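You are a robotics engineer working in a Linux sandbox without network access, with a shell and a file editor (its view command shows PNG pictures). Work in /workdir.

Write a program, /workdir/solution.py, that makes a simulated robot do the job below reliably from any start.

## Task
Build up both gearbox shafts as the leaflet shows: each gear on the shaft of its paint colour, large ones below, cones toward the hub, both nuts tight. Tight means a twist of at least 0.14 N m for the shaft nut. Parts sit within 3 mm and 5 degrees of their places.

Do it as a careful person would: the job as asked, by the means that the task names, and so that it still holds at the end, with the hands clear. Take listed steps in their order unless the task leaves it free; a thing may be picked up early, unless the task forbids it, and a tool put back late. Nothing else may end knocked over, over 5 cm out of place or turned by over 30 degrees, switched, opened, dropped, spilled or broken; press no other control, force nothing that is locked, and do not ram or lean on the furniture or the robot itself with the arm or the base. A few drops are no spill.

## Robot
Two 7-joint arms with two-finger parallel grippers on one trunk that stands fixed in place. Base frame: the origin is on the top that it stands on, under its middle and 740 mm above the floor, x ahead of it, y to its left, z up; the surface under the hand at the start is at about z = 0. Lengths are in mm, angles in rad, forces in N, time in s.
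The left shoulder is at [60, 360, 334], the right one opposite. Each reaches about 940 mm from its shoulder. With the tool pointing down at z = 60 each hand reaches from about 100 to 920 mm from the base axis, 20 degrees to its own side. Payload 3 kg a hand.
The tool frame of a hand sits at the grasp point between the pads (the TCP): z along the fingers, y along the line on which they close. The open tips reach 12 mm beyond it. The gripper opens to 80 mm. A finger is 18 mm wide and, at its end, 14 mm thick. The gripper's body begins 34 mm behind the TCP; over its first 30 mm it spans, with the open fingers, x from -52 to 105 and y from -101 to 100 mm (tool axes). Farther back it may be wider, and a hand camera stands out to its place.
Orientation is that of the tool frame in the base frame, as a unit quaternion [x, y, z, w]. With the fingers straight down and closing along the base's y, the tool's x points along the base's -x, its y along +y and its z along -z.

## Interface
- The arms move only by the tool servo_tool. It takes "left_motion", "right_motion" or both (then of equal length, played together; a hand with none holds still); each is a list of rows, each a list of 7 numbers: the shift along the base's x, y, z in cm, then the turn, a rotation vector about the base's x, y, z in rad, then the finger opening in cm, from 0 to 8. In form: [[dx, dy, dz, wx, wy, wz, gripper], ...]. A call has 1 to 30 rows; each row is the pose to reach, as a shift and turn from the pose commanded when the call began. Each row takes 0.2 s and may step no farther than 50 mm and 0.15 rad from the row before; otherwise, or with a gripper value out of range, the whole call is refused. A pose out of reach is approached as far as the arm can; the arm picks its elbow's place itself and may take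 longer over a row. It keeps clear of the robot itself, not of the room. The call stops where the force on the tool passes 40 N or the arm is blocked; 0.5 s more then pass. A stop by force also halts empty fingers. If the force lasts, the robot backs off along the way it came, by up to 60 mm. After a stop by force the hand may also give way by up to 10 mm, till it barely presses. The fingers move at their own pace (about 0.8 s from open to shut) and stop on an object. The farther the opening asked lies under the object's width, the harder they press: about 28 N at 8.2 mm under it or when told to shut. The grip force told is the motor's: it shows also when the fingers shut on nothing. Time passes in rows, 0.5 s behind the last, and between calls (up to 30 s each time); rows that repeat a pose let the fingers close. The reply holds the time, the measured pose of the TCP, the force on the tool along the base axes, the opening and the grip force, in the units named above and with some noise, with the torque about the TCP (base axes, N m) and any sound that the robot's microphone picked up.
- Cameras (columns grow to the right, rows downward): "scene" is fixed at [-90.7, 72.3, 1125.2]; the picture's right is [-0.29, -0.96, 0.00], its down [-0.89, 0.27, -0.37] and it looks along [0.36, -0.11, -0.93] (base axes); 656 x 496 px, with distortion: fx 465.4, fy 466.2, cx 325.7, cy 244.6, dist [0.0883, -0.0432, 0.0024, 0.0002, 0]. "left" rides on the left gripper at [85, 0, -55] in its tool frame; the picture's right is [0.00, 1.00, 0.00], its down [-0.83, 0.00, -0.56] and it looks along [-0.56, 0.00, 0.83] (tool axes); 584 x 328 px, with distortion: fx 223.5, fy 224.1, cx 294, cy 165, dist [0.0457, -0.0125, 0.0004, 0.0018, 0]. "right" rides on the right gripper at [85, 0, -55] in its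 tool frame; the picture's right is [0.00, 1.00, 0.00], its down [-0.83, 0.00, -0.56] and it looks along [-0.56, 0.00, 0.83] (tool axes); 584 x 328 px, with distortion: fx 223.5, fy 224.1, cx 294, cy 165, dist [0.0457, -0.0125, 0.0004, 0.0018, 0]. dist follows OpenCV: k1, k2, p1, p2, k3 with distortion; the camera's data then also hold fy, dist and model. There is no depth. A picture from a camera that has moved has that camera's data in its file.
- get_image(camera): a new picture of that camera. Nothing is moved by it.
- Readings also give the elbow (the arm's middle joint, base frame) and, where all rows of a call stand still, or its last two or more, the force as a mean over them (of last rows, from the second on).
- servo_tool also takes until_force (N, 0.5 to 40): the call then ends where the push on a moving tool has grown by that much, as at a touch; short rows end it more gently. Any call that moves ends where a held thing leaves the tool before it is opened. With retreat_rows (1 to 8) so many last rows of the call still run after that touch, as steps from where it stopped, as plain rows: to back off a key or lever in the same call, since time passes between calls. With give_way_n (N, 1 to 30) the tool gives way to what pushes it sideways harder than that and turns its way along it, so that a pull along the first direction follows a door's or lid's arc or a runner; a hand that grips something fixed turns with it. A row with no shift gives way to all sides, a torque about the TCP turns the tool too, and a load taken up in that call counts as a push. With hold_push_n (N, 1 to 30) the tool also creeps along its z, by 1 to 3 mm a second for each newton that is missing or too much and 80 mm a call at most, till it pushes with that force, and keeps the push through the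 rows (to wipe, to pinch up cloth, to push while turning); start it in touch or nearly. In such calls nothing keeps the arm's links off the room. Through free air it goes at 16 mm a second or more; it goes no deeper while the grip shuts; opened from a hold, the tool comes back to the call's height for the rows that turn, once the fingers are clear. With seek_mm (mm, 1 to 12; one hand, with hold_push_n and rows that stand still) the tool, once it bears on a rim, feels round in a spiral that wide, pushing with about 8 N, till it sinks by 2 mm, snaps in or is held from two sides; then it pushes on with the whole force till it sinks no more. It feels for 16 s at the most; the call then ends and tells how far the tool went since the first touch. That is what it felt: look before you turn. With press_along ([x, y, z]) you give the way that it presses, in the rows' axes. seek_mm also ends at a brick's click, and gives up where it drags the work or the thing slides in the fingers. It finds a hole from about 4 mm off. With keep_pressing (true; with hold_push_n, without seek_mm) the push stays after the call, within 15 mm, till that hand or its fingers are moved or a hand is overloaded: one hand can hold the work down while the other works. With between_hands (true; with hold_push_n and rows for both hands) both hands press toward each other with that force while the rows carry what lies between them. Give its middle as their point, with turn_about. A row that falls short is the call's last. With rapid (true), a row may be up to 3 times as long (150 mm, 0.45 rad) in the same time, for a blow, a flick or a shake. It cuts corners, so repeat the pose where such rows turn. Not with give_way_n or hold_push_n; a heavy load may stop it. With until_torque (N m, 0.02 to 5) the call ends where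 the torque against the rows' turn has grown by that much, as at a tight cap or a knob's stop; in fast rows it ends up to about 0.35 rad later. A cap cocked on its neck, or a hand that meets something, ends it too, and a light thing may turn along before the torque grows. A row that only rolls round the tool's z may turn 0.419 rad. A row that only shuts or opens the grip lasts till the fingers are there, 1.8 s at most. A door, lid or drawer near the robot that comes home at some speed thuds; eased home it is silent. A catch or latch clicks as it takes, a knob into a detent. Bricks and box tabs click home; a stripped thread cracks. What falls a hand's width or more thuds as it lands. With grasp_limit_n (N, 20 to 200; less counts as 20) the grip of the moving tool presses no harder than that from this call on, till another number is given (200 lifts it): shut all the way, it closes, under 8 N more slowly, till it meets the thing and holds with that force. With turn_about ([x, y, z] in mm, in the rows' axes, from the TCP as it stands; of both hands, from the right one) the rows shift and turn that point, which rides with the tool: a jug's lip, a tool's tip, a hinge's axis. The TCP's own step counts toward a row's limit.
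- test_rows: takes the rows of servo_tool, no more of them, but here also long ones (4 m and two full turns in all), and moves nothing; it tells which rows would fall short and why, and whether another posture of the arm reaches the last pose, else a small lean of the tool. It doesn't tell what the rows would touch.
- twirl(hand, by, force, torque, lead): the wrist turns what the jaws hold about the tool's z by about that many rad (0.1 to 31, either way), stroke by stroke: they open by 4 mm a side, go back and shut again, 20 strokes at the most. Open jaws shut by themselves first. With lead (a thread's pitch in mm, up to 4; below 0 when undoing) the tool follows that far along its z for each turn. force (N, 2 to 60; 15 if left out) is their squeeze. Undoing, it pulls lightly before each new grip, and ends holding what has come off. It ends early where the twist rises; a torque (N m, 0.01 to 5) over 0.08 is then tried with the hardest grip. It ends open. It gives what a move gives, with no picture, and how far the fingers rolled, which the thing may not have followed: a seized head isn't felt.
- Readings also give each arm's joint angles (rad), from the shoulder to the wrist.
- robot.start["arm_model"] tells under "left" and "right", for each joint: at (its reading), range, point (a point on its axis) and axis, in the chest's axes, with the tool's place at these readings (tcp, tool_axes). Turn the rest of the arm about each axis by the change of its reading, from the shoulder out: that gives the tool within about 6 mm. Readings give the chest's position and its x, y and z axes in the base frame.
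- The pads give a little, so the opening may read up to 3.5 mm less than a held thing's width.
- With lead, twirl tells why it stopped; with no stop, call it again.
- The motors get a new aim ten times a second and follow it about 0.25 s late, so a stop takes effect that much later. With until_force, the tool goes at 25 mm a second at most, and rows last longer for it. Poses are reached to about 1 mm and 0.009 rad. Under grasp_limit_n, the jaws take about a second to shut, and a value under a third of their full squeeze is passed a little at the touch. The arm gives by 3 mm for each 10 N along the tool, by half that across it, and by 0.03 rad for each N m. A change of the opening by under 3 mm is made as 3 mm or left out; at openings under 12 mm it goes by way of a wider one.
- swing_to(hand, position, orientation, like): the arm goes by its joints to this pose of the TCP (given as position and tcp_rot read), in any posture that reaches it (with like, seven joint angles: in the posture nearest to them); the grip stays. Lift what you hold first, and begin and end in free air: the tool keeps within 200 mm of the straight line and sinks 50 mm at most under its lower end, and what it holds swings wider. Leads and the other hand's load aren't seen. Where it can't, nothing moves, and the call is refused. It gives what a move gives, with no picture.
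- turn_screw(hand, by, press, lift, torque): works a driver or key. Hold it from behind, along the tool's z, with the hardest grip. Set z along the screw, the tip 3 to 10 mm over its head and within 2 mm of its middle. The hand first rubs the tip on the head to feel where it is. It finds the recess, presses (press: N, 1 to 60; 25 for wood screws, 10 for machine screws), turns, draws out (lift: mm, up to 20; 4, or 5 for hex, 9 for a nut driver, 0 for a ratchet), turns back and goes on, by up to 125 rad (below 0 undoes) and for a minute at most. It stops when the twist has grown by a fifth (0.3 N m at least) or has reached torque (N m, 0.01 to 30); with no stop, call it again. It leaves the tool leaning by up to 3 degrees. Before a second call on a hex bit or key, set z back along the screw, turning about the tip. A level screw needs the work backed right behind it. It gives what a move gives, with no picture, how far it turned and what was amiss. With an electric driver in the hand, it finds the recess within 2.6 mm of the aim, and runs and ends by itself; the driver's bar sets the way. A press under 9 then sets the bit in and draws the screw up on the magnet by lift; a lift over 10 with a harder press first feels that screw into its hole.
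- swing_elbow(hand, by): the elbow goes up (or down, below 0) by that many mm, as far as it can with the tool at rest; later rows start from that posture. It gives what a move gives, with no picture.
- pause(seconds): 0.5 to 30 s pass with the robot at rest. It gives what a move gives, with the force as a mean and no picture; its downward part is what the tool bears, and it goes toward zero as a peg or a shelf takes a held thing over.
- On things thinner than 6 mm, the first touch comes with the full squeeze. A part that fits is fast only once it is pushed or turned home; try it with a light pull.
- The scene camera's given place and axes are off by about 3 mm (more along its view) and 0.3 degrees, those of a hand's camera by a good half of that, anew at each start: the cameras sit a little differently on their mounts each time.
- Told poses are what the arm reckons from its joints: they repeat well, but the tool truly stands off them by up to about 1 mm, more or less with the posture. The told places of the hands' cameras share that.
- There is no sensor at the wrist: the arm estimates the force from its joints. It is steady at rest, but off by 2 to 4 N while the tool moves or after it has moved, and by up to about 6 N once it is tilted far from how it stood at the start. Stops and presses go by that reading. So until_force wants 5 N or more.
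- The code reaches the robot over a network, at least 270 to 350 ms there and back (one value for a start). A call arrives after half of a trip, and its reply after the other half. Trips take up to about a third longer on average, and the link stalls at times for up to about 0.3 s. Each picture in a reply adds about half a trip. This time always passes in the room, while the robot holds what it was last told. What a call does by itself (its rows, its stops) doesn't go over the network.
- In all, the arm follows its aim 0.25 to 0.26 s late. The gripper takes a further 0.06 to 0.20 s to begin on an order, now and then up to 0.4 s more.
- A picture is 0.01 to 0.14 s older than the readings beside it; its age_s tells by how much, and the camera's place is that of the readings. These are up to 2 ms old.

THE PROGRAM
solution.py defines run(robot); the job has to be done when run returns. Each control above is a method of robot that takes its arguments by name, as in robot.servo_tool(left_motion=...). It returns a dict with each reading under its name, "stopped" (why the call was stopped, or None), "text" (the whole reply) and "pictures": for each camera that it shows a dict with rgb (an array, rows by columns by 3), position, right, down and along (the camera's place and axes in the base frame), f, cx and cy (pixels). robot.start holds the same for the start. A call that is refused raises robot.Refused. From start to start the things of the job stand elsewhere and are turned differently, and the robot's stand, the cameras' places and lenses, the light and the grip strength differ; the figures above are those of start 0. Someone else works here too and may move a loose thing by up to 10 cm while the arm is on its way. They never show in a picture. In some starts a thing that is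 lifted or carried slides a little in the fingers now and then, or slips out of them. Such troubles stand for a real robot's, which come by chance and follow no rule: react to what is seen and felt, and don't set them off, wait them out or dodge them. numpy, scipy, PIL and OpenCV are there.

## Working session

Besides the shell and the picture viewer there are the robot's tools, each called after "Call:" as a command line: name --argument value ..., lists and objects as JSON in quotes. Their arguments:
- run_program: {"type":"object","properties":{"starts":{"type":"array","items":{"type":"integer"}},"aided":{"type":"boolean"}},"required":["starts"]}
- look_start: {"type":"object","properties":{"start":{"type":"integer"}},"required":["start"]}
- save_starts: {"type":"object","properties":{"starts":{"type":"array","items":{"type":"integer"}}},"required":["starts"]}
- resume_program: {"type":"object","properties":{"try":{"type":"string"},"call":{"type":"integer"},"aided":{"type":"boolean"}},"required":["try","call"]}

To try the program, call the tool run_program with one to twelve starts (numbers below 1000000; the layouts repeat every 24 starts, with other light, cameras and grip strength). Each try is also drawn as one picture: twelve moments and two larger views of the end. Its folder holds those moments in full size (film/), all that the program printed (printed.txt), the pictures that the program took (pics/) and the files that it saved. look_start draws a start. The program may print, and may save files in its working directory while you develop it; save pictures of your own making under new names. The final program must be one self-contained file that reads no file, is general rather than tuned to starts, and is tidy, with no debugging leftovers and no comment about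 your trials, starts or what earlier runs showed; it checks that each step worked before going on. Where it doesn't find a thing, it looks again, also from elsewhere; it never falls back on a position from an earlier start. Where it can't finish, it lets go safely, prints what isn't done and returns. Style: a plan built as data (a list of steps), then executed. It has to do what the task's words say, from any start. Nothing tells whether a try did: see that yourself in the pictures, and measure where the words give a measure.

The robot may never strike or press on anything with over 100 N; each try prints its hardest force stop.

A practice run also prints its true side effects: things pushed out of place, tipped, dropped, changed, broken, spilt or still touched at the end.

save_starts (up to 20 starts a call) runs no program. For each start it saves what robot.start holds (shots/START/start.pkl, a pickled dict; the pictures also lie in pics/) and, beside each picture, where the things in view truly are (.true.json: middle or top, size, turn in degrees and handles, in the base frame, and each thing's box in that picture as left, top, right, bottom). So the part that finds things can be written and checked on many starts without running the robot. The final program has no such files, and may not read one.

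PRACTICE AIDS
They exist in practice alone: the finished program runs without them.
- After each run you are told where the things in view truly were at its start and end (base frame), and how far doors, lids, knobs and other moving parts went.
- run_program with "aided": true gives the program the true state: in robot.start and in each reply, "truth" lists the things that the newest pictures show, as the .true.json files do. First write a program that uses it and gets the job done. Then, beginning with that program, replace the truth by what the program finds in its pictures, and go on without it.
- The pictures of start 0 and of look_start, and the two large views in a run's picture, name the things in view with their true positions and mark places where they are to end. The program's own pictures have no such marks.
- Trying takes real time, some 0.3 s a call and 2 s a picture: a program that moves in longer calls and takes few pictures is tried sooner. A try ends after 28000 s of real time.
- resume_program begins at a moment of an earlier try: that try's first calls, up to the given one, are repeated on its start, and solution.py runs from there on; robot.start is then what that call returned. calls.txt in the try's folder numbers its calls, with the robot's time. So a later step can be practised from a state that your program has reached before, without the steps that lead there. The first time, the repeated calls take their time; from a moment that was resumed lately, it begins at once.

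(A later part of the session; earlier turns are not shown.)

```bash
cd /workdir && sed -n 330,600p src/70_job.py; cat src/80_plan.py
```

```text
        for pull in sorted(pulls, key=lambda pull: -self.room_round((spot + pull)[None] * [1, 1, 0], part)[0]):
            ways = [way for way in starts if mover.margin(
                way.hand, mover.arms[way.hand].shifted(way.start[None], pull - 70 * UP), FULLY_OPEN, part, PARKED,
                LEAST_CLEARANCE)[0] > 0]
            if ways:
                break
        else:
            raise Trouble(f"no hand can get at the {part.kind.name}")
        way = mover.begin(ways, FULLY_OPEN)
        hand = way.hand
        mover.glide(hand, way.position + (part.drum()[2] - spot[2] + 8) * UP, way.axes, until_force=12)
        if not mover.glide(hand, way.position, pace=2, until_force=8):
            mover.glide(hand, mover.aim[hand][0] - 2 * UP)
        mover.glide(hand, mover.aim[hand][0] + pull, pace=4, until_force=20)
        mover.glide(hand, mover.aim[hand][0] + 70 * UP)
        self.room.loose.remove(part)
        self.find_again(hand, part.kind, spot + pull)

    def take(self, hand, part, end):
        """Notes how a part sits in the fingers, which have squared it between them."""
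        position, axes = self.mover.pose(hand)
        up = unit(end.axes[:, 2] @ axes * [1, 0, 1])
        foot = (end.middle() - position) @ axes * [1, 0, 1] - end.kind.height / 2 * up
        self.hold = Hold(hand, end.kind, foot, np.column_stack([np.cross([0, 1, 0], up), [0, 1, 0], up]))
        self.room.loose.remove(part)
        self.hand, self.mover.load[hand] = hand, self.hold

    def holding(self):
        return self.hold is not None and self.mover.width(self.hold.hand) > self.hold.kind.grip_width - 8

    def check_hold(self):
        if not self.holding():
            raise Trouble(f"the {self.hold.kind.name} has slipped out of the fingers")

    def let_go(self, rise_to):
        """Opens the fingers and takes them straight up."""
        mover, hand = self.mover, self.hold.hand
        mover.glide(hand, opening=self.hold.kind.grip_width + PLAY)
        self.hold = mover.load[hand] = None
        position = mover.aim[hand][0]
        mover.glide(hand, [*position[:2], max(position[2], rise_to)])

    def carrying_ways(self, foot, rise, skip=None, tilt=0.0):
        """The ways to lower the held part, tilted so, until its foot or the foot's plumb line is at a place."""
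        hold = self.hold
        bearing, poses = self.mover.arms[hold.hand].bearing(foot), []
        for twist in YAWS - np.pi:
            frame = turn([0, 0, bearing + twist]) @ turn([0, tilt, 0])
            poses.append((*hold.tool_pose(foot, frame), rise * UP, 8 * abs(twist)))
        return self.mover.ways(hold.hand, poses, None, skip)

    def room_round(self, places, skip=None):
        """How far places on the bench are from its edge, from the things on it and from the robot."""
        to_edge = cv2.distanceTransform(np.pad(self.bench, 1).astype(np.uint8), cv2.DIST_L2, 3) * CELL
        posts = [np.zeros(3)] + [arm.foot for arm in self.mover.arms.values()]
        return np.min([View.sample(to_edge, cells_behind(places, 1000 * UP) + 1), self.room.gap(places, skip),
                       *(np.linalg.norm(places - post, axis=1) - 100 for post in posts)], 0)

    def free_place(self, hand):
        """A place near a hand where the bench is bare all round."""
        cells = grid(BENCH_X, BENCH_Y)[::8, ::8].reshape(-1, 3)
        reach = np.linalg.norm(cells - self.mover.arms[hand].foot, axis=1)
        away = np.linalg.norm(cells - self.mover.pose(hand)[0], axis=1)
        return cells[(np.minimum(self.room_round(cells), 150) - 0.4 * np.abs(reach - 460) - 0.1 * away).argmax()]

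    def set_down(self, kind):
        """Puts the held part on the bench: upright if the hand can, else on its side."""
        mover, hold, place = self.mover, self.hold, self.free_place(self.hold.hand)
        side = kind.side_tilt if hold.kind is kind else np.pi - kind.side_tilt
        for tilts, above in [([0], 1)] * (hold.kind is kind) + [([side, -side], above) for above in (1, 5, 10, 16, 24)]:
            feet = [place + (hold.kind.depth(turn([0, tilt, 0])[2]) + above) * UP for tilt in tilts]
            ways = [way for foot, tilt in zip(feet, tilts) for way in self.carrying_ways(foot, 50, None, tilt)]
            if ways:
                break
        way = mover.begin(ways)
        self.check_hold()
        mover.glide(hold.hand, way.position + 8 * UP, way.axes)
        mover.glide(hold.hand, way.position - UP * (above == 1), pace=2, until_force=8)
        self.let_go(way.position[2] + 60)
        if tilts == [0]:
            self.room.loose.append(Part(kind, place))
        else:
            self.find_again(hold.hand, kind, place)

    # ---- fitting

    def gauge(self):
        """Measures how the part sits in the fingers now."""
        hold = self.hold
        view, (position, axes) = self.look(hold.hand), self.mover.pose(hold.hand)
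        self.check_hold()

        def sighting(values):
            now = hold.moved(values)
            return Sighting(view, hold.kind, position + axes @ now.foot, axes @ now.axes)

        unmoved = np.zeros(5)
        slides = lattice(np.arange(-8, 8.1), [0], np.arange(-12, 3.1, 0.75), [0], np.arange(-0.4, 0.41, 0.08))
        near, near_share = fit_edges(sighting, [unmoved], unmoved, np.array([0.4, 0.3, 0.4, 0.003, 0.005]))
        far, far_share = fit_edges(sighting, slides, unmoved, np.array([1.5, 0.3, 2.0, 0.005, 0.04]))
        if max(near_share, far_share) < 0.45:
            raise Trouble(f"the {hold.kind.name} is askew in the fingers")
        self.hold = hold.moved(far if far_share > near_share + 0.12 else near)

    def thread(self, shaft, lowest):
        """Carries the held part over a shaft and lowers it, as far as the hand can go with it."""
        mover, hand, kind = self.mover, self.hold.hand, self.hold.kind
        place = shaft.measured[hand]
        way = mover.begin(self.carrying_ways(place + lowest * UP, SHAFT_TOP + 20 - lowest, shaft))
        frame = way.axes @ self.hold.axes
        self.gauge()
        mover.glide(hand, *self.hold.tool_pose(place + (SHAFT_TOP + 5) * UP, frame))
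        self.check_hold()
        mover.glide(hand, self.hold.tool_pose(place + lowest * UP, frame)[0], pace=2.5,
                    until_force=6 if kind is NUT else 12)
        if self.holding() and self.hold.foot_at(*mover.pose(hand))[2] > SHAFT_TOP - 4:
            mover.glide(hand, rest=2, hold_push_n=8, seek_mm=4, press_along=[0, 0, -1])
            mover.aim[hand] = mover.pose(hand)
        if self.hold.foot_at(*mover.pose(hand))[2] > SHAFT_TOP - 4:
            self.check_hold()
            mover.glide(hand, mover.aim[hand][0] + 20 * UP)
            raise Trouble(f"the {kind.name} does not go over the shaft")

    def put_on(self, kind, colour, lowest):
        """Fetches a part and lets it go on a shaft; begins anew if it slips or sticks."""
        shaft, lowest = self.room.shafts[colour], max(lowest, SHAFT_TOP - PALM_DEPTH - kind.tip_height)
        merits = self.threading_merits(kind, shaft, lowest)
        for attempts_left in range(7, -1, -1):
            try:
                if self.holding():
                    self.set_down(kind)
                elif self.hold is not None and self.fell_on(shaft, kind):
                    break
                self.pick(kind, merits)
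                self.thread(shaft, lowest)
                self.let_go(CLEAR_OF_SHAFT)
                break
            except Trouble as trouble:
                if self.hold is None or not attempts_left:
                    raise
                print(f"Trying again: {trouble}.")
        shaft.stack.append((kind, lowest))

    def fell_on(self, shaft, kind):
        """Finds a part that has slipped; tells whether it has fallen onto its shaft."""
        place = self.mover.pose(self.hand)[0]
        self.let_go(CLEAR_OF_SHAFT)
        if self.find_near(self.hand, kind, place):
            return False
        lowest = max([seat for _, seat in shaft.stack], default=36) + 4
        if np.linalg.norm((place - shaft.place)[:2]) < 60 and self.seen_height(shaft, kind, lowest) < SHAFT_TOP:
            return True
        self.find_anywhere(kind)
        return False

    def hover(self, shaft, opening=None):
        """Brings a hand over a shaft with the fingers straight down: the one in use, if it reaches."""
        mover, ways = self.mover, []
        position, axes = mover.pose(self.hand)
        if np.linalg.norm((position - shaft.place)[:2]) < 8 and axes[2, 2] < -0.995:
            axes = tool_axes(yaw_of(axes))
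        else:
            for hand in HANDS:
                bearing = mover.arms[hand].bearing(shaft.place)
                poses = [(shaft.measured[hand] + CLEAR_OF_SHAFT * UP, tool_axes(bearing + twist), 0 * UP,
                          8 * abs(twist) + 25 * (hand != self.hand)) for twist in YAWS - np.pi]
                ways += mover.ways(hand, poses, None, shaft)
            way = mover.begin(ways)
            self.hand, axes = way.hand, way.axes
        mover.glide(self.hand, shaft.measured[self.hand] + CLEAR_OF_SHAFT * UP, axes, opening)

    def seen_height(self, shaft, kind, seat):
        """How high a picture shows the foot of the uppermost part on a shaft; infinite if it shows none."""
        self.hover(shaft)
        view, place = self.look(self.hand), shaft.measured[self.hand]

        def sighting(values):
            screens = [(0, 11.5, -values[2], SHAFT_TOP - 17 - values[2]), (0, 8.5, 0, SHAFT_TOP - values[2])]
            return Sighting(view, kind, place + values[:3], turn([*values[3:], 0]), screens)

        trials = lattice([0], [0], np.arange(seat - 4, SHAFT_TOP, 1.0), [0], [0])
        values, share = fit_edges(sighting, trials, np.array([0, 0, seat, 0, 0]), np.array([0.5, 0.5, 30, 0.03, 0.03]))
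        return values[2] if share > 0.5 else np.inf

    def press(self, shaft, seat):
        """Pushes the uppermost part down, with a finger tip on each side of the shaft; tells how far it went."""
        mover, kind, opening = self.mover, shaft.stack[-1][0], 29
        top, ways = seat + kind.height, []
        rise = (SHAFT_TOP + 25 - top) * UP
        for hand in HANDS:
            tools = [tool_axes(yaw, np.radians(60)) for yaw in YAWS]
            poses = [(shaft.measured[hand] + top * UP - axes @ LOWER_EDGE, axes, rise,
                      0.02 * np.linalg.norm(shaft.place - mover.pose(hand)[0])) for axes in tools]
            ways += mover.ways(hand, poses, opening, shaft)
        way = mover.begin(ways, opening)
        hand = self.hand = way.hand
        mover.glide(hand, way.position + rise, way.axes)
        mover.glide(hand, way.position + 5 * UP, pace=5)
        for depth in (3, 6, 8, 10):
            if mover.reading["stopped"] or mover.reading[f"{hand}_ft_force"][2] > 28:
                break
            mover.glide(hand, way.position - depth * UP, pace=2, rest=2)
        reached = mover.pose(hand)[0][2] - way.position[2] + seat
        mover.glide(hand, way.position + rise)
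        return reached

    def seat(self, colour, seat):
        """Sees to it that the uppermost part on a shaft is down on its seat."""
        shaft = self.room.shafts[colour]
        kind = shaft.stack[-1][0]
        seated = kind is not BEARING and abs(self.seen_height(shaft, kind, seat) - seat) < 2
        if not (seated or any(abs(self.press(shaft, seat) - seat) < 1.5 for _ in range(3))):
            raise Trouble(f"the {kind.name} is not on its seat")
        shaft.stack[-1] = kind, seat

    def felt_height(self, shaft, seat):
        """How high the foot of the nut is, by touching its top on both sides of the shaft."""
        self.hover(shaft, 20)
        mover, hand, place = self.mover, self.hand, shaft.measured[self.hand]
        mover.glide(hand, place + (seat + NUT.height + TIP_REACH - 4) * UP, pace=2, until_force=7)
        height = mover.pose(hand)[0][2] - place[2] - TIP_REACH - NUT.height
        self.hover(shaft)
        return height

    def twirl(self, by):
        """Turns the nut; tells whether it has stopped."""
        mover, hand = self.mover, self.hand
        reply = mover.call("twirl", hand=hand, by=by, force=15, torque=NUT_TORQUE, lead=np.sign(by) * NUT_PITCH)
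        mover.aim[hand], mover.asked[hand] = mover.pose(hand), mover.width(hand)
        return bool(reply["stopped"])

    def tighten(self, colour, seat):
        """Runs the nut down until it stands on its seat and withstands the torque there."""
        shaft, jammed_at = self.room.shafts[colour], np.inf
        for _ in range(8):
            height = self.felt_height(shaft, seat)
            if height < seat - 2:
                raise Trouble("the nut is not on the shaft")
            seated = height < seat + 2
            self.hover(shaft, NUT.grip_width + PLAY)
            self.mover.glide(self.hand, shaft.measured[self.hand] + (height + NUT.tip_height + TIP_REACH) * UP)
            if not seated and abs(height - jammed_at) < 1:
                self.twirl(-7)
            stopped = self.twirl(min(20, 6 + 2 * np.pi * max(height - seat, 0) / NUT_PITCH))
            self.mover.glide(self.hand, shaft.measured[self.hand] + CLEAR_OF_SHAFT * UP, opening=NUT.grip_width + PLAY)
            if seated and stopped:
                shaft.stack[-1] = NUT, seat
                return
            jammed_at = height if stopped else np.inf
        raise Trouble("the nut does not come tight on its seat")

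    def withdraw(self):
        """Puts down what is still held and takes the hands well above the work, as far as that can be done."""
        if self.holding():
            with suppress(Trouble):
                self.set_down(self.hold.kind)
        for hand in HANDS:
            with suppress(Trouble):
                low = self.mover.pose(hand)[0][2] < SURVEY_HEIGHT - 30
                if low and not (self.room.shafts and self.rise_over(hand, self.room.plate()[0], 0)):
                    self.mover.park(hand)


# ---------------------------------------------------------------- the plan

# What goes on each shaft, from below: the kinds for the two shafts, the height of their seat,
# the height to which the hand brings them, and what takes them the rest of the way.
BUILD_ORDER = [
    (BEARING, BEARING, 40, 122, Job.seat),
    (LARGE["yellow"], LARGE["blue"], 54, 56, Job.seat),
    (RING, RING, 73, 75, Job.seat),
    (HUB, HUB, 77, 79, Job.seat),
    (RING, RING, 95, 100, Job.seat),
    (SMALL["yellow"], SMALL["blue"], 95, 97, Job.seat),
    (NUT, NUT, 123, 128, Job.tighten)]


def plan():
    """The steps of the job, each as (words, method of Job, arguments)."""
    steps = [("survey the bench", Job.survey, ())]
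    steps += [(f"measure the shafts with the {hand} hand", Job.measure_shafts, (hand,)) for hand in HANDS]
    for *kinds, seat, release, finish in BUILD_ORDER:
        for kind, colour in zip(kinds, SHAFTS):
            steps += [(f"put a {kind.name} on the {colour} shaft", Job.put_on, (kind, colour, release)),
                      (f"{finish.__name__} that {kind.name}", finish, (colour, seat))]
    return steps


def carry_out(job, action, arguments):
    """Does a step; each step checks its own result, and gets a second chance if that is amiss."""
    try:
        action(job, *arguments)
    except Trouble as trouble:
        print(f"Trying again: {trouble}.")
        action(job, *arguments)


def run(robot):
    job, steps = Job(robot), plan()
    for number, (_, action, arguments) in enumerate(steps):
        try:
            carry_out(job, action, arguments)
        except Exception as trouble:
            print(f"Stopped: {trouble}. Not done:", *(words for words, *_ in steps[number:]), sep="\n- ")
            break
    else:
        print("Both shafts are built up and both nuts are tight.")
    job.withdraw()
```

```bash
cd /workdir && cat dev/k1.py dev/k3.py dev/x4.py dev/mk4.sh dev/mk.sh dev/res.sh; python dev/k16.py 060
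```

```text
from D import *
def overlay(v,part,size=220):
    im,M=crop(v,part.middle(),size,max(90,3.6*part.kind.radius)); a=np.linspace(0,6.283,40); k=part.kind
    for r,z,col in [(k.radius,k.solids[k.solids[:,1].argmax(),2],(255,0,255)),(k.radius,k.solids[k.solids[:,1].argmax(),3],(0,255,0)),(k.bore,k.height,(0,255,0)),(k.bore,0,(255,0,255))]:
        P=part.place+np.column_stack([r*np.cos(a),r*np.sin(a),0*a+z])@part.axes.T
        for q in v.project(P): cv2.circle(im,tuple(np.round((M@[*q,1])*8).astype(int).tolist()),7,col,-1,cv2.LINE_AA,3)
    return im
if __name__=='__main__':
  ims=[]; C=list(cases())
  for S in C[int(sys.argv[1]):int(sys.argv[2])]:
    t0=time.process_time(); V=[PV(S['run'],n) for n in S['circle']]; kind=S['kind']; room=S['room']
    if not V: continue
    cl=[Clues(v,room,S['bench']) for v in V]
    R=sorted([fit_fallen(cl,kind,p,room) for p in odd_places(cl,kind,2)],key=lambda r:-r[0]); f,p=R[0]; t=S['true']
    tilt=np.degrees(np.arccos(np.clip(p.axes[2,2],-1,1)))
    print(S['id'],kind.name[-11:],[round(float(r[0]),2) for r in R],p.middle().round(1),round(tilt),'|',t and (t['centre'],t['tilt']),round(time.process_time()-t0))
    B=best_views(V,p.middle())
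    for v in (B+V)[:2]:
        im=overlay(v,p); cv2.putText(im,f"{S['id']} {f:.2f} {tilt:.0f}",(3,14),0,0.5,(0,255,255),1); ims.append(im)
  sheet(ims,8,sys.argv[3])
from D import *
from k1 import overlay
def state(run,n):
    S=U(open(f'/workdir/runs/{run}/s{n:03d}.pkl','rb')).load(); S['bench']=np.unpackbits(S['bench'])[:len(BENCH_X)*len(BENCH_Y)].reshape(len(BENCH_X),-1)>0; return S
if __name__=='__main__':
  ims=[]
  for run,ns,c,gone in [('046_start109',range(78,87,2),[219,123,7],[223,125]),('046_start83',range(89,98,2),[246,174,7],[294,190])]:
    S=state(run,68); room=S['room']; room.loose=[p for p in room.loose if np.linalg.norm(p.place[:2]-gone)>10]
    V=[PV('/workdir/runs/'+run,n) for n in ns]; cl=[Clues(v,room,S['bench']) for v in V]
    t=time.time(); f,p=fit_fallen(cl,BEARING,np.array(c,float)+[5,5,4],room); print(f,p.middle(),p.axes[:,2],time.time()-t)
    kind=BEARING
    points = grid(BENCH_X[::2], BENCH_Y[::2]) + (kind.height / 2 + 4) * UP
    odds, seen = zip(*(clue.odds(points, kind) for clue in cl))
    odd = sum(np.clip(each.max(-1), -0.3, 2) for each in odds) / (sum(seen) + 1)
    b=blur(np.float32(odd), 0.3 * kind.radius)
    ims.append(np.hstack([cv2.resize(np.clip(x*255+60,0,255).astype(np.uint8)[::-1,::-1],None,fx=2,fy=2) for x in (odd,b)]))
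    cv2.imwrite(f'/workdir/dev/{"ab"[len(ims)-1]}.png',np.hstack([v.rgb[:,:,::-1] for v in (V[1],V[4])]))
  a=np.vstack([cv2.imread('/workdir/dev/a.png'),cv2.imread('/workdir/dev/b.png')]); m=cv2.cvtColor(np.vstack(ims),cv2.COLOR_GRAY2BGR)
  cv2.imwrite('/workdir/dev/o.png',np.vstack([np.pad(a,((0,0),(0,m.shape[1]-a.shape[1]),(0,0))),m]))
TN={'ball bearing':BEARING,'brass synchro ring':RING,'synchro hub':HUB,'shaft nut':NUT,**{f'large {c} marked gear':LARGE[c] for c in LARGE},**{f'small {c} marked gear':SMALL[c] for c in SMALL}}
def recover(job,kind,hand,near):
    m=job.mover; n0=_D['n']; _p('## recover',kind.name,'call',n0)
    _P(open(f's{n0:03d}.pkl','wb')).dump({**_state(job),'kind':kind,'near':near,'h':hand,'step':0})
    for p in job.room.loose: p.skip=p.kind is kind
    res=''; shaft=job.room.shafts['yellow']; lowest=max(80,SHAFT_TOP - PALM_DEPTH - kind.tip_height) if kind is not NUT else 128
    try:
        job.find_again(hand,kind,near); p=job.room.loose[-1]
        res=f"lies {p.middle().round()} tilt {np.degrees(np.arccos(np.clip(p.axes[2,2],-1,1))):.0f}"
        for att in range(4):
            try:
                if job.holding(): job.set_down(kind)
                elif job.hold is not None:
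                    pl=m.pose(job.hand)[0]; job.let_go(168); job.find_again(job.hand,kind,pl); res+=' slip'
                job.pick(kind,job.threading_merits(kind,shaft,lowest))
                m.begin(job.carrying_ways(shaft.measured[job.hold.hand]+lowest*UP,SHAFT_TOP+20-lowest,shaft))
                job.gauge(); foot=job.hold.foot_at(*m.pose(job.hand)); T=_near(foot,20)
                res+=f" OK off {(np.array(T[0][1][:2])-foot[:2]).round(1)} tilt {T[0][2]}" if T else ' OK?'
                job.set_down(kind); break
            except Trouble as e:
                if job.hold is None: raise
                res+=f' again({e})'
    except Trouble as e: res+=f' FAIL {e}'
    except Exception: res+=' CRASH'; _p(traceback.format_exc())
    for p in job.room.loose: p.skip=False
    print(n0,kind.name,res,_D['n']-n0)
    if job.hold: job.let_go(120)
def run(robot):
    if _RESUME:
        S=_U(open(f'/workdir/runs/{_RESUME[0]}/s{_RESUME[1]:03d}.pkl','rb')).load(); _D['n']=_RESUME[1]
        robot.start={**S['start'],**S.get('reading',{}),**robot.start}
    _D['start']={k:v for k,v in robot.start.items() if k not in('pictures','truth')}
    job=Job(robot); m=job.mover; rng=np.random.default_rng(int(abs(robot.start['left_position'][0])*10)+_SEED)
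    if _RESUME:
        job.room.__dict__.update(S['room'].__dict__); job.mounts=S['mounts']; job.hand=S['hand']; job.bench=np.unpackbits(S['bench'])[:len(BENCH_X)*len(BENCH_Y)].reshape(len(BENCH_X),-1)>0
        for h in HANDS: job.mover.asked[h]=job.mover.width(h)
        return recover(job,S['kind'],S['h'],S['near'])
    job.survey()
    for h in HANDS: job.measure_shafts(h)
    kinds=[SMALL['yellow'],SMALL['blue'],LARGE['blue'],NUT,HUB,BEARING,RING]; rng.shuffle(kinds)
    for kind in kinds+[LARGE['yellow']]:
        try:
            ways=[w for part in job.room.loose if part.kind is kind and not part.fallen for w in job.grips(part,{h:{0.0:0} for h in HANDS})]
            if not ways or not (job.grasp(ways,[]) ): continue
            hand=job.hold.hand; mid,ax=job.room.plate()
            for _ in range(200):
                if rng.random()<0.5: target=mid+ax@(rng.uniform(-1,1,3)*[150,85,0])
                else: target=np.array([rng.uniform(250,480),rng.uniform(-250,250),0])
                if min(np.linalg.norm(target-p.middle()*[1,1,0]) for p in job.room.loose)<85 or job.room.leaflet_gap(target)<70: continue
                if min(np.linalg.norm(target-s.place) for s in job.room.shafts.values())<55: continue
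                tilt=rng.choice([0.3,0.9,1.2,1.5,1.8])
                ways=job.carrying_ways(target+rng.uniform(70,130)*UP,0,None,tilt)
                if ways: break
            try: m.begin(ways)
            except Trouble: pass
            near=m.pose(hand)[0]; job.let_go(168)
        except Trouble as e:
            print('trouble',e)
            if job.hold: job.let_go(120)
            continue
        recover(job,kind,hand,near)
_SEED=0
cd /workdir; sh dev/mk.sh dev/x4.py
sed -i 's/for part in self.room.loose if part.kind is kind\]$/for part in self.room.loose if part.kind is kind and not getattr(part,"skip",0)]/' solution.py
[ -n "$1" ] && echo "_RESUME=('$1',$2,None)" >> solution.py; grep -c 'getattr(part,"skip"' solution.py
cd /workdir; cat src/*.py dev/wrap.py "$@" > solution.py; python -m py_compile solution.py
# usage: res.sh run call [last step]
cd /workdir; sh dev/mk.sh $4; echo "_RESUME=('$1',$2,${3:-None})" >> solution.py
```

View /workdir/dev/o.png

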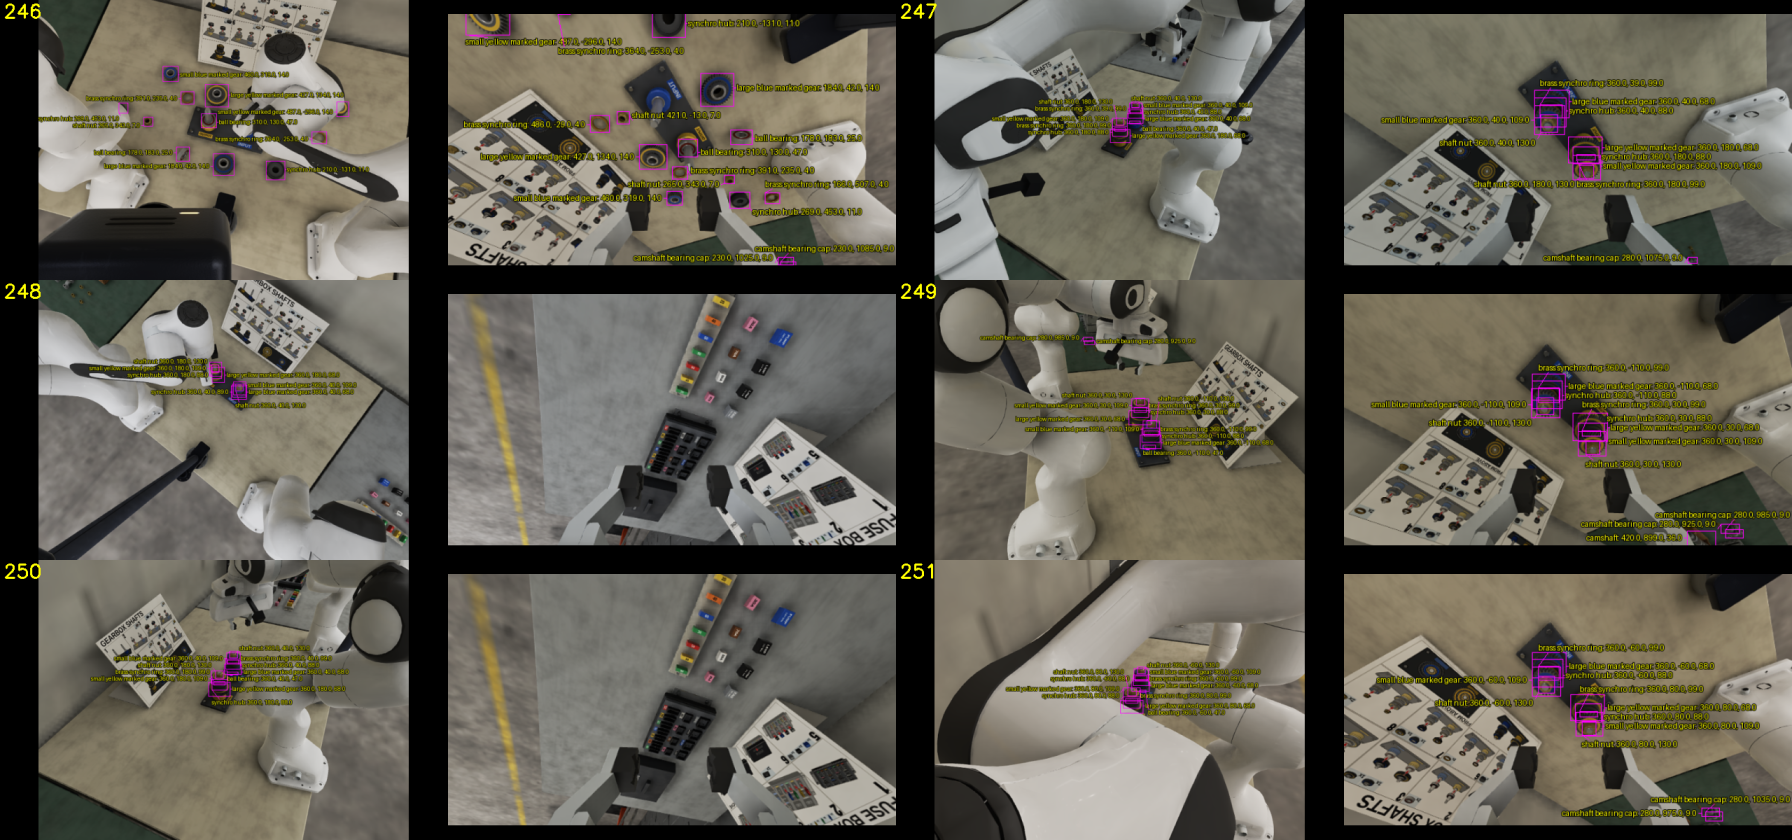

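```bash
cd /workdir && cat dev/wrap.py dev/D.py dev/L.py; ls runs | tail -60 | tr '\n' ' '; ls runs/044* | head -30; cat runs/060_start246/printed.txt
```

```text
# ======== dev instrumentation
import pickle,time,traceback
np.set_printoptions(precision=2,suppress=True,linewidth=170)
_log=open('log.txt','w'); _D={'n':0,'truth':None,'job':None}
def _p(*a): _log.write(' '.join(map(str,a))+'\n'); _log.flush()
_call=Mover.call
def _c(self,control,**k):
    h=k.get('hand') or k.get('camera') or ('left' if 'left_motion' in k else 'right')
    try: r=_call(self,control,**k)
    except Trouble as e: _p('      !!',control,h,str(e).replace('swing_to was refused: it found no way there; nothing moved','')[:200],self.posture(h),np.array(k.get('like',[]))); raise
    _D['n']+=1
    if control=='get_image':
        p=dict(r['pictures'][h]); p['truth']=r.get('truth'); p['reading']={a:b for a,b in self.reading.items() if a not in('pictures','truth')}; p['hand']=h
        p['mount']=_D['job'].mounts.get(h); p['png']=cv2.imencode('.png',p.pop('rgb'))[1]; pickle.dump(p,open(f"p{_D['n']:03d}.pkl",'wb')); _D['truth']=r.get('truth')
    if control=='get_image': _p(f"    {_D['n']:3d} pic",(p['position']-self.pose(h)[0])@self.pose(h)[1])
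    elif h in HANDS:
        _p(f"    {_D['n']:3d} {r['t']:6.1f} {control[:6]} {h[0]}",self.pose(h)[0].round(1),np.array(r[h+'_ft_force']),r[h+'_grip_width'],*([r[h+'_wrist_torque'],r.get('fingers rolled')] if control in('twirl','pause') or 'until_torque' in k else []),(r['stopped'] or '').replace('the force on the tool changed by as much as was asked','FORCE').split('; the commanded')[0][:150],r.get('sound') or '',('\n'+r['text'][-400:]) if 'seek_mm' in k else '')
    return r
Mover.call=_c
def _near(place,d=40):
    T=[t for t in (_D['truth'] or []) if np.linalg.norm(np.array(t['centre'][:2])-place[:2])<d]
    return [(t['name'][-9:],t['centre'],t['tilt'],t['foot_top_z']) for t in sorted(T,key=lambda t:-t['centre'][2])[:2]]
_fe=fit_edges
def fit_edges(s,trials,guess,spread):
    v,share=_fe(s,trials,guess,spread); k=s(v)
    if len(v)>2: _p('   fit',k.kind.name,v,round(share,2),k.place,_near(k.place))
    elif 'shaft' not in k.kind.name or 'nut' in k.kind.name: _p('   loc',k.kind.name,round(share,2),k.place,_near(k.place,10))
    return v,share
_cal=calibrate
def calibrate(v,s):
    m,pl,share=_cal(v,s); _p('   cal',len(v),m[:3],m[3:]*1000,*pl.values(),round(share,2)); return m,pl,share
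_fp=find_parts
def find_parts(flats,*a,**k):
    r=_fp(flats,*a,**k); _p('   found',len(r),[(p.kind.name[-9:],int(p.place[0]),int(p.place[1])) for p in r]); return r
_bg=Mover.begin
def _b(self,ways,opening=None):
    w=_bg(self,ways,opening); _p('   way',len(ways),w.hand,round(w.merit),'yaw',round(np.degrees(np.arctan2(-w.axes[0,1],w.axes[1,1]))),'tilt',round(np.degrees(np.arccos(min(1,-w.axes[2,2])))),w.start,self.posture(w.hand)-w.start if abs(self.posture(w.hand)-w.start).max()>0.1 else ''); return w
Mover.begin=_b
_ji=Job.__init__
def _j(self,robot): _ji(self,robot); _D['job']=self
Job.__init__=_j
_ti=Trouble.__init__
def _t(self,*a):
    _ti(self,*a)
    if 'refused' not in a[0]: _p('   TROUBLE',*a)
Trouble.__init__=_t
_plan=plan; _RESUME=None
def _state(job): return dict(reading={k:v for k,v in job.mover.reading.items() if k not in('pictures','truth')},start=_D['start'],room=job.room,mounts=job.mounts,hand=job.hand,bench=None if job.bench is None else np.packbits(job.bench))
import io
class _P(pickle.Pickler):
    def persistent_id(s,o):
        if isinstance(o,Kind): return ('kind',o.name)
        if isinstance(o,(Room,Part,Shaft)): return (type(o).__name__,o.__dict__)
class _U(pickle.Unpickler):
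    def persistent_load(s,p):
        if p[0]=='kind': return [k for k in KINDS if k.name==p[1]][0]
        return globals()[p[0]](**{k:v for k,v in p[1].items() if k in globals()[p[0]].__dataclass_fields__})
def _step(i,name,action):
    def f(job,*a):
        if _RESUME and not _D.get('loaded'):
            S=_D['loaded']=_D['S']; job.room.__dict__.update(S['room'].__dict__); job.mounts=S['mounts']; job.hand=S['hand']; job.bench=np.unpackbits(S['bench'])[:len(BENCH_X)*len(BENCH_Y)].reshape(len(BENCH_X),-1)>0
            for h in HANDS: job.mover.asked[h]=job.mover.width(h)
        _p('##',name,'call',_D['n'],round(time.process_time())); _P(open(f"s{_D['n']:03d}.pkl",'wb')).dump({**_state(job),'step':i})
        return action(job,*a)
    return f
def plan():
    P=[(n,_step(i,n,a),x) for i,(n,a,x) in enumerate(_plan())]
    return P[_D['S']['step']:_RESUME[2]] if _RESUME else P
_print=print
def print(*a,**k): _print(*a,**k); _p('   PRINT',*a)
_run=run
def run(robot):
    if _RESUME:
        S=_D['S']=_U(open(f'/workdir/runs/{_RESUME[0]}/s{_RESUME[1]:03d}.pkl','rb')).load(); _D['n']=_RESUME[1]
        robot.start={**S['start'],**S.get('reading',{}),**robot.start}
    _D['start']={k:v for k,v in robot.start.items() if k not in('pictures','truth')}
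    try: _run(robot)
    except Exception: _p(traceback.format_exc()); print(traceback.format_exc()[-300:])
_ff=fit_fallen
def fit_fallen(*a):
    f,p=_ff(*a); _p('   fallen',p.kind.name,round(float(f),2),p.middle(),p.axes[:,2],_near(p.middle(),15)); return f,p
_sl=Job.shows
def _s(self,v,p):
    r=_sl(self,v,p)
    if p.fallen or not r: _p('   shows',r,_near(p.middle(),30))
    return r
Job.shows=_s
from L import *
class U(pickle.Unpickler):
    def persistent_load(s,p):
        if p[0]=='kind': return [k for k in KINDS if k.name==p[1]][0]
        return globals()[p[0]](**{k:v for k,v in p[1].items() if k in globals()[p[0]].__dataclass_fields__})
def cases(pat='runs/044*'):
    for f in sorted(glob.glob(f'/workdir/{pat}/d[0-9]*.pkl')):
        S=U(open(f,'rb')).load(); run=os.path.dirname(f); S['run']=run; S['id']=run[-3:]+f[-8:-4]
        S['bench']=np.unpackbits(S['bench'])[:len(BENCH_X)*len(BENCH_Y)].reshape(len(BENCH_X),-1)>0
        a,b,c=S['pics']; S['circle']=[n for n in pics(run) if a<n<=b]; S['tour']=[n for n in pics(run) if b<n<=c]
        yield S
def crop(v,c,size=220,mm=130):
    u=v.project(c); d=np.linalg.norm(c-v.centre); k=size/(mm/d*224); M=np.array([[k,0,size/2-k*u[0]],[0,k,size/2-k*u[1]]])
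    return gam(cv2.warpAffine(v.rgb.astype(np.uint8)[:,:,::-1].copy(),M,(size,size),flags=cv2.INTER_CUBIC),0.8),M
def best_views(V,c,n=2):
    ok=[v for v in V if v.shows(v.project(c+np.array([[0,0,0],[25,0,0],[-25,0,0],[0,25,0],[0,-25,0]]))).all()]
    return sorted(ok,key=lambda v:np.linalg.norm(v.centre-c))[:n]
def sheet(ims,cols,f='/workdir/dev/o.png'):
    ims=ims+[ims[0]*0]*(-len(ims)%cols); cv2.imwrite(f,np.vstack([np.hstack(ims[i:i+cols]) for i in range(0,len(ims),cols)]))
if __name__=='__main__':
    ims=[]
    for S in cases():
        t=S['true']
        if t and t['tilt']>5:
            c=np.array(t['centre']); V=[PV(S['run'],n) for n in S['circle']]
            for v in best_views(V,c):
                im,_=crop(v,c); cv2.putText(im,f"{S['id']} {t['tilt']}",(3,14),0,0.5,(0,255,255),1); ims.append(im)
    sheet(ims,6)
import sys,os; sys.path.insert(0,'/workdir/dev')
from cam import *
import json,time
for f in sorted(glob.glob('/workdir/src/*.py')): exec(compile(open(f).read(),f,'exec'))
np.set_printoptions(precision=2,suppress=True,linewidth=170)
TN={'ball bearing':BEARING,'brass synchro ring':RING,'synchro hub':HUB,'shaft nut':NUT,**{f'large {c} marked gear':LARGE[c] for c in LARGE},**{f'small {c} marked gear':SMALL[c] for c in SMALL}}
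def LV(path,hand=None):
    p=pickle.load(open(path,'rb')); tool=None
    if hand and 'reading' in p:
        r=p['reading']; tool=(np.array(r[hand+'_position']),Rotation.from_quat(r[hand+'_tcp_rot']).as_matrix(),r[hand+'_grip_width'])
    return View(p,tool=tool)
def survey_views(run): return [LV(f,f.split('_')[-2]) for f in sorted(glob.glob(f'{run}/survey_*_*.pkl'))]
def truth_of(vs):
    T={}
    for v in vs:
        for t in v.picture['truth']:
            T[t['name'],tuple(np.round(t['centre'][:2],-1))]=t
    return list(T.values())
from types import SimpleNamespace as NS
def draw(s,half=45,size=450,zc=None,text=''):
    v=s.view; pts,px,_=s.outline(); c=s.place+(s.kind.height/2 if zc is None else zc)*s.axes[:,2]
    u=v.project(c); d=np.linalg.norm(c-v.centre); h=half/d*v.picture['f']*1.1; k=-size/2/h
    M=np.array([[k,0,size/2-k*u[0]],[0,k,size/2-k*u[1]]])
    im=gam(cv2.warpAffine((v.rgb*(0.6+0.4*v.free[:,:,None])).astype(np.uint8)[:,:,::-1].copy(),M,(size,size),flags=cv2.INTER_CUBIC),0.7)
    for q in px: cv2.circle(im,tuple(np.round((M@[*q,1])*8).astype(int).tolist()),10,(255,0,255),-1,cv2.LINE_AA,3)
    cv2.putText(im,text,(4,16),0,0.5,(0,255,255),1)
    return im
def PV(run,n):
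    p=pickle.load(open(f'{run}/p{n:03d}.pkl','rb')); p['rgb']=cv2.imdecode(p['png'],-1); r=p['reading']; h=p['hand']
    tool=(np.array(r[h+'_position']),Rotation.from_quat(r[h+'_tcp_rot']).as_matrix(),r[h+'_grip_width'])
    v=View(p,p['mount'],(*tool,r[h+'_finger_force']>10)); v.tool=tool; v.hand=h; return v
def pics(run): return sorted(int(f[-7:-4]) for f in glob.glob(f'{run}/p[0-9][0-9][0-9].pkl'))
def held(v):
    p,R,w=v.tool
    if w>79: return None
    for t in v.picture['truth'] or []:
        if t['name'] in TN and np.linalg.norm(p-t['centre'])<25 and abs(TN[t['name']].grip_width-w)<4: return t
044_start133 045_start91 046_start109 046_start110 046_start135 046_start83 046_start84 046_start98 047_start109 047_start136 047_start137 047_start138 047_start139 047_start83 048_start83 049_start140 049_start141 049_start142 049_start143 049_start144 049_start145 050_start146 050_start147 050_start148 050_start149 050_start150 050_start151 051_start152 051_start153 051_start154 051_start155 052_start154 053_start152 054_start152 055_start155 056_start156 056_start157 056_start158 056_start159 056_start160 056_start161 057_start162 057_start163 057_start164 057_start165 057_start166 057_start167 058_start166 059_start240 059_start241 059_start242 059_start243 059_start244 059_start245 060_start246 060_start247 060_start248 060_start249 060_start250 060_start251 runs/044_start120:
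calls.txt
d079.pkl
d098.pkl
d145.pkl
d170.pkl
d214.pkl
d257.pkl
d299.pkl
d345.pkl
d390.pkl
film.png
log.txt
p002.pkl
p004.pkl
p006.pkl
p008.pkl
p010.pkl
p012.pkl
p016.pkl
p018.pkl
p020.pkl
p022.pkl
p027.pkl
p029.pkl
p031.pkl
p033.pkl
p035.pkl
p037.pkl
p039.pkl
Trying again: stopped (left hand): the held thing left the tool.
Trying again: no bearing is to be seen.
Stopped: no bearing is to be seen. Not done:
- put a bearing on the blue shaft
- seat that bearing
- put a large yellow gear on the yellow shaft
- seat that large yellow gear
- put a large blue gear on the blue shaft
- seat that large blue gear
- put a synchro ring on the yellow shaft
- seat that synchro ring
- put a synchro ring on the blue shaft
- seat that synchro ring
- put a synchro hub on the yellow shaft
- seat that synchro hub
- put a synchro hub on the blue shaft
- seat that synchro hub
- put a synchro ring on the yellow shaft
- seat that synchro ring
- put a synchro ring on the blue shaft
- seat that synchro ring
- put a small yellow gear on the yellow shaft
- seat that small yellow gear
- put a small blue gear on the blue shaft
- seat that small blue gear
- put a shaft nut on the yellow shaft
- tighten that shaft nut
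- put a shaft nut on the blue shaft
- tighten that shaft nut
```

```bash
cd /workdir/dev && python k17.py && ls keep246 | wc -l && nproc
```

```text
c1 [129. 102. 223.]
   [272. -72.  11.] -0.06 [275.99 -62.54  22.51] [-0.19 -0.67  0.71]
   [172. 188.  11.] 0.11 [178.31 182.07  25.01] [-0.4  -0.92  0.  ]
   [356.  56.  11.] 0.07 [368.01  82.94  25.39] [-0.05 -1.    0.06]
c2 [301.  30. 219.]
   [264. -64.  11.] -0.05 [279.54 -52.14  35.69] [-0.1  -0.76  0.64]
   [344. -72.  11.] -0.17 [339.35 -63.07  23.89] [-0.   -0.78  0.63]
   [256.  48.  11.] -0.13 [238.06  56.86  37.59] [-0.2  -0.88  0.43]
t1 [ 268. -566.  444.]
   [ 736. -364.   11.] 0.12 [ 744.26 -359.5    17.29] [ 0.42 -0.12  0.9 ]
   [172. 188.  11.] 0.06 [178.31 184.1   25.28] [0.41 0.91 0.04]
   [264. -68.  11.] -0.25 [261.38 -40.68  25.76] [ 0.99  0.   -0.15]
c3 [160. 100. 220.]
   [324. 432.  11.] -0.11 [327.68 414.43  24.92] [ 0.52 -0.67  0.53]
   [ 108. -112.   11.] 0.35 [121.14 -91.21  25.62] [ 0.99 -0.06 -0.11]
   [176. 188.  11.] 0.2 [177.12 182.07  25.15] [-0.39 -0.92 -0.02]
c4 [159.  99. 220.]
   [328. 436.  11.] -0.07 [311.93 417.68  25.26] [0.99 0.15 0.04]
   [176. 188.  11.] 0.21 [177.12 182.07  25.15] [-0.39 -0.92 -0.02]
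   [ 108. -112.   11.] 0.36 [120.24 -88.21  25.83] [-0.88 -0.3   0.37]
212
2
```

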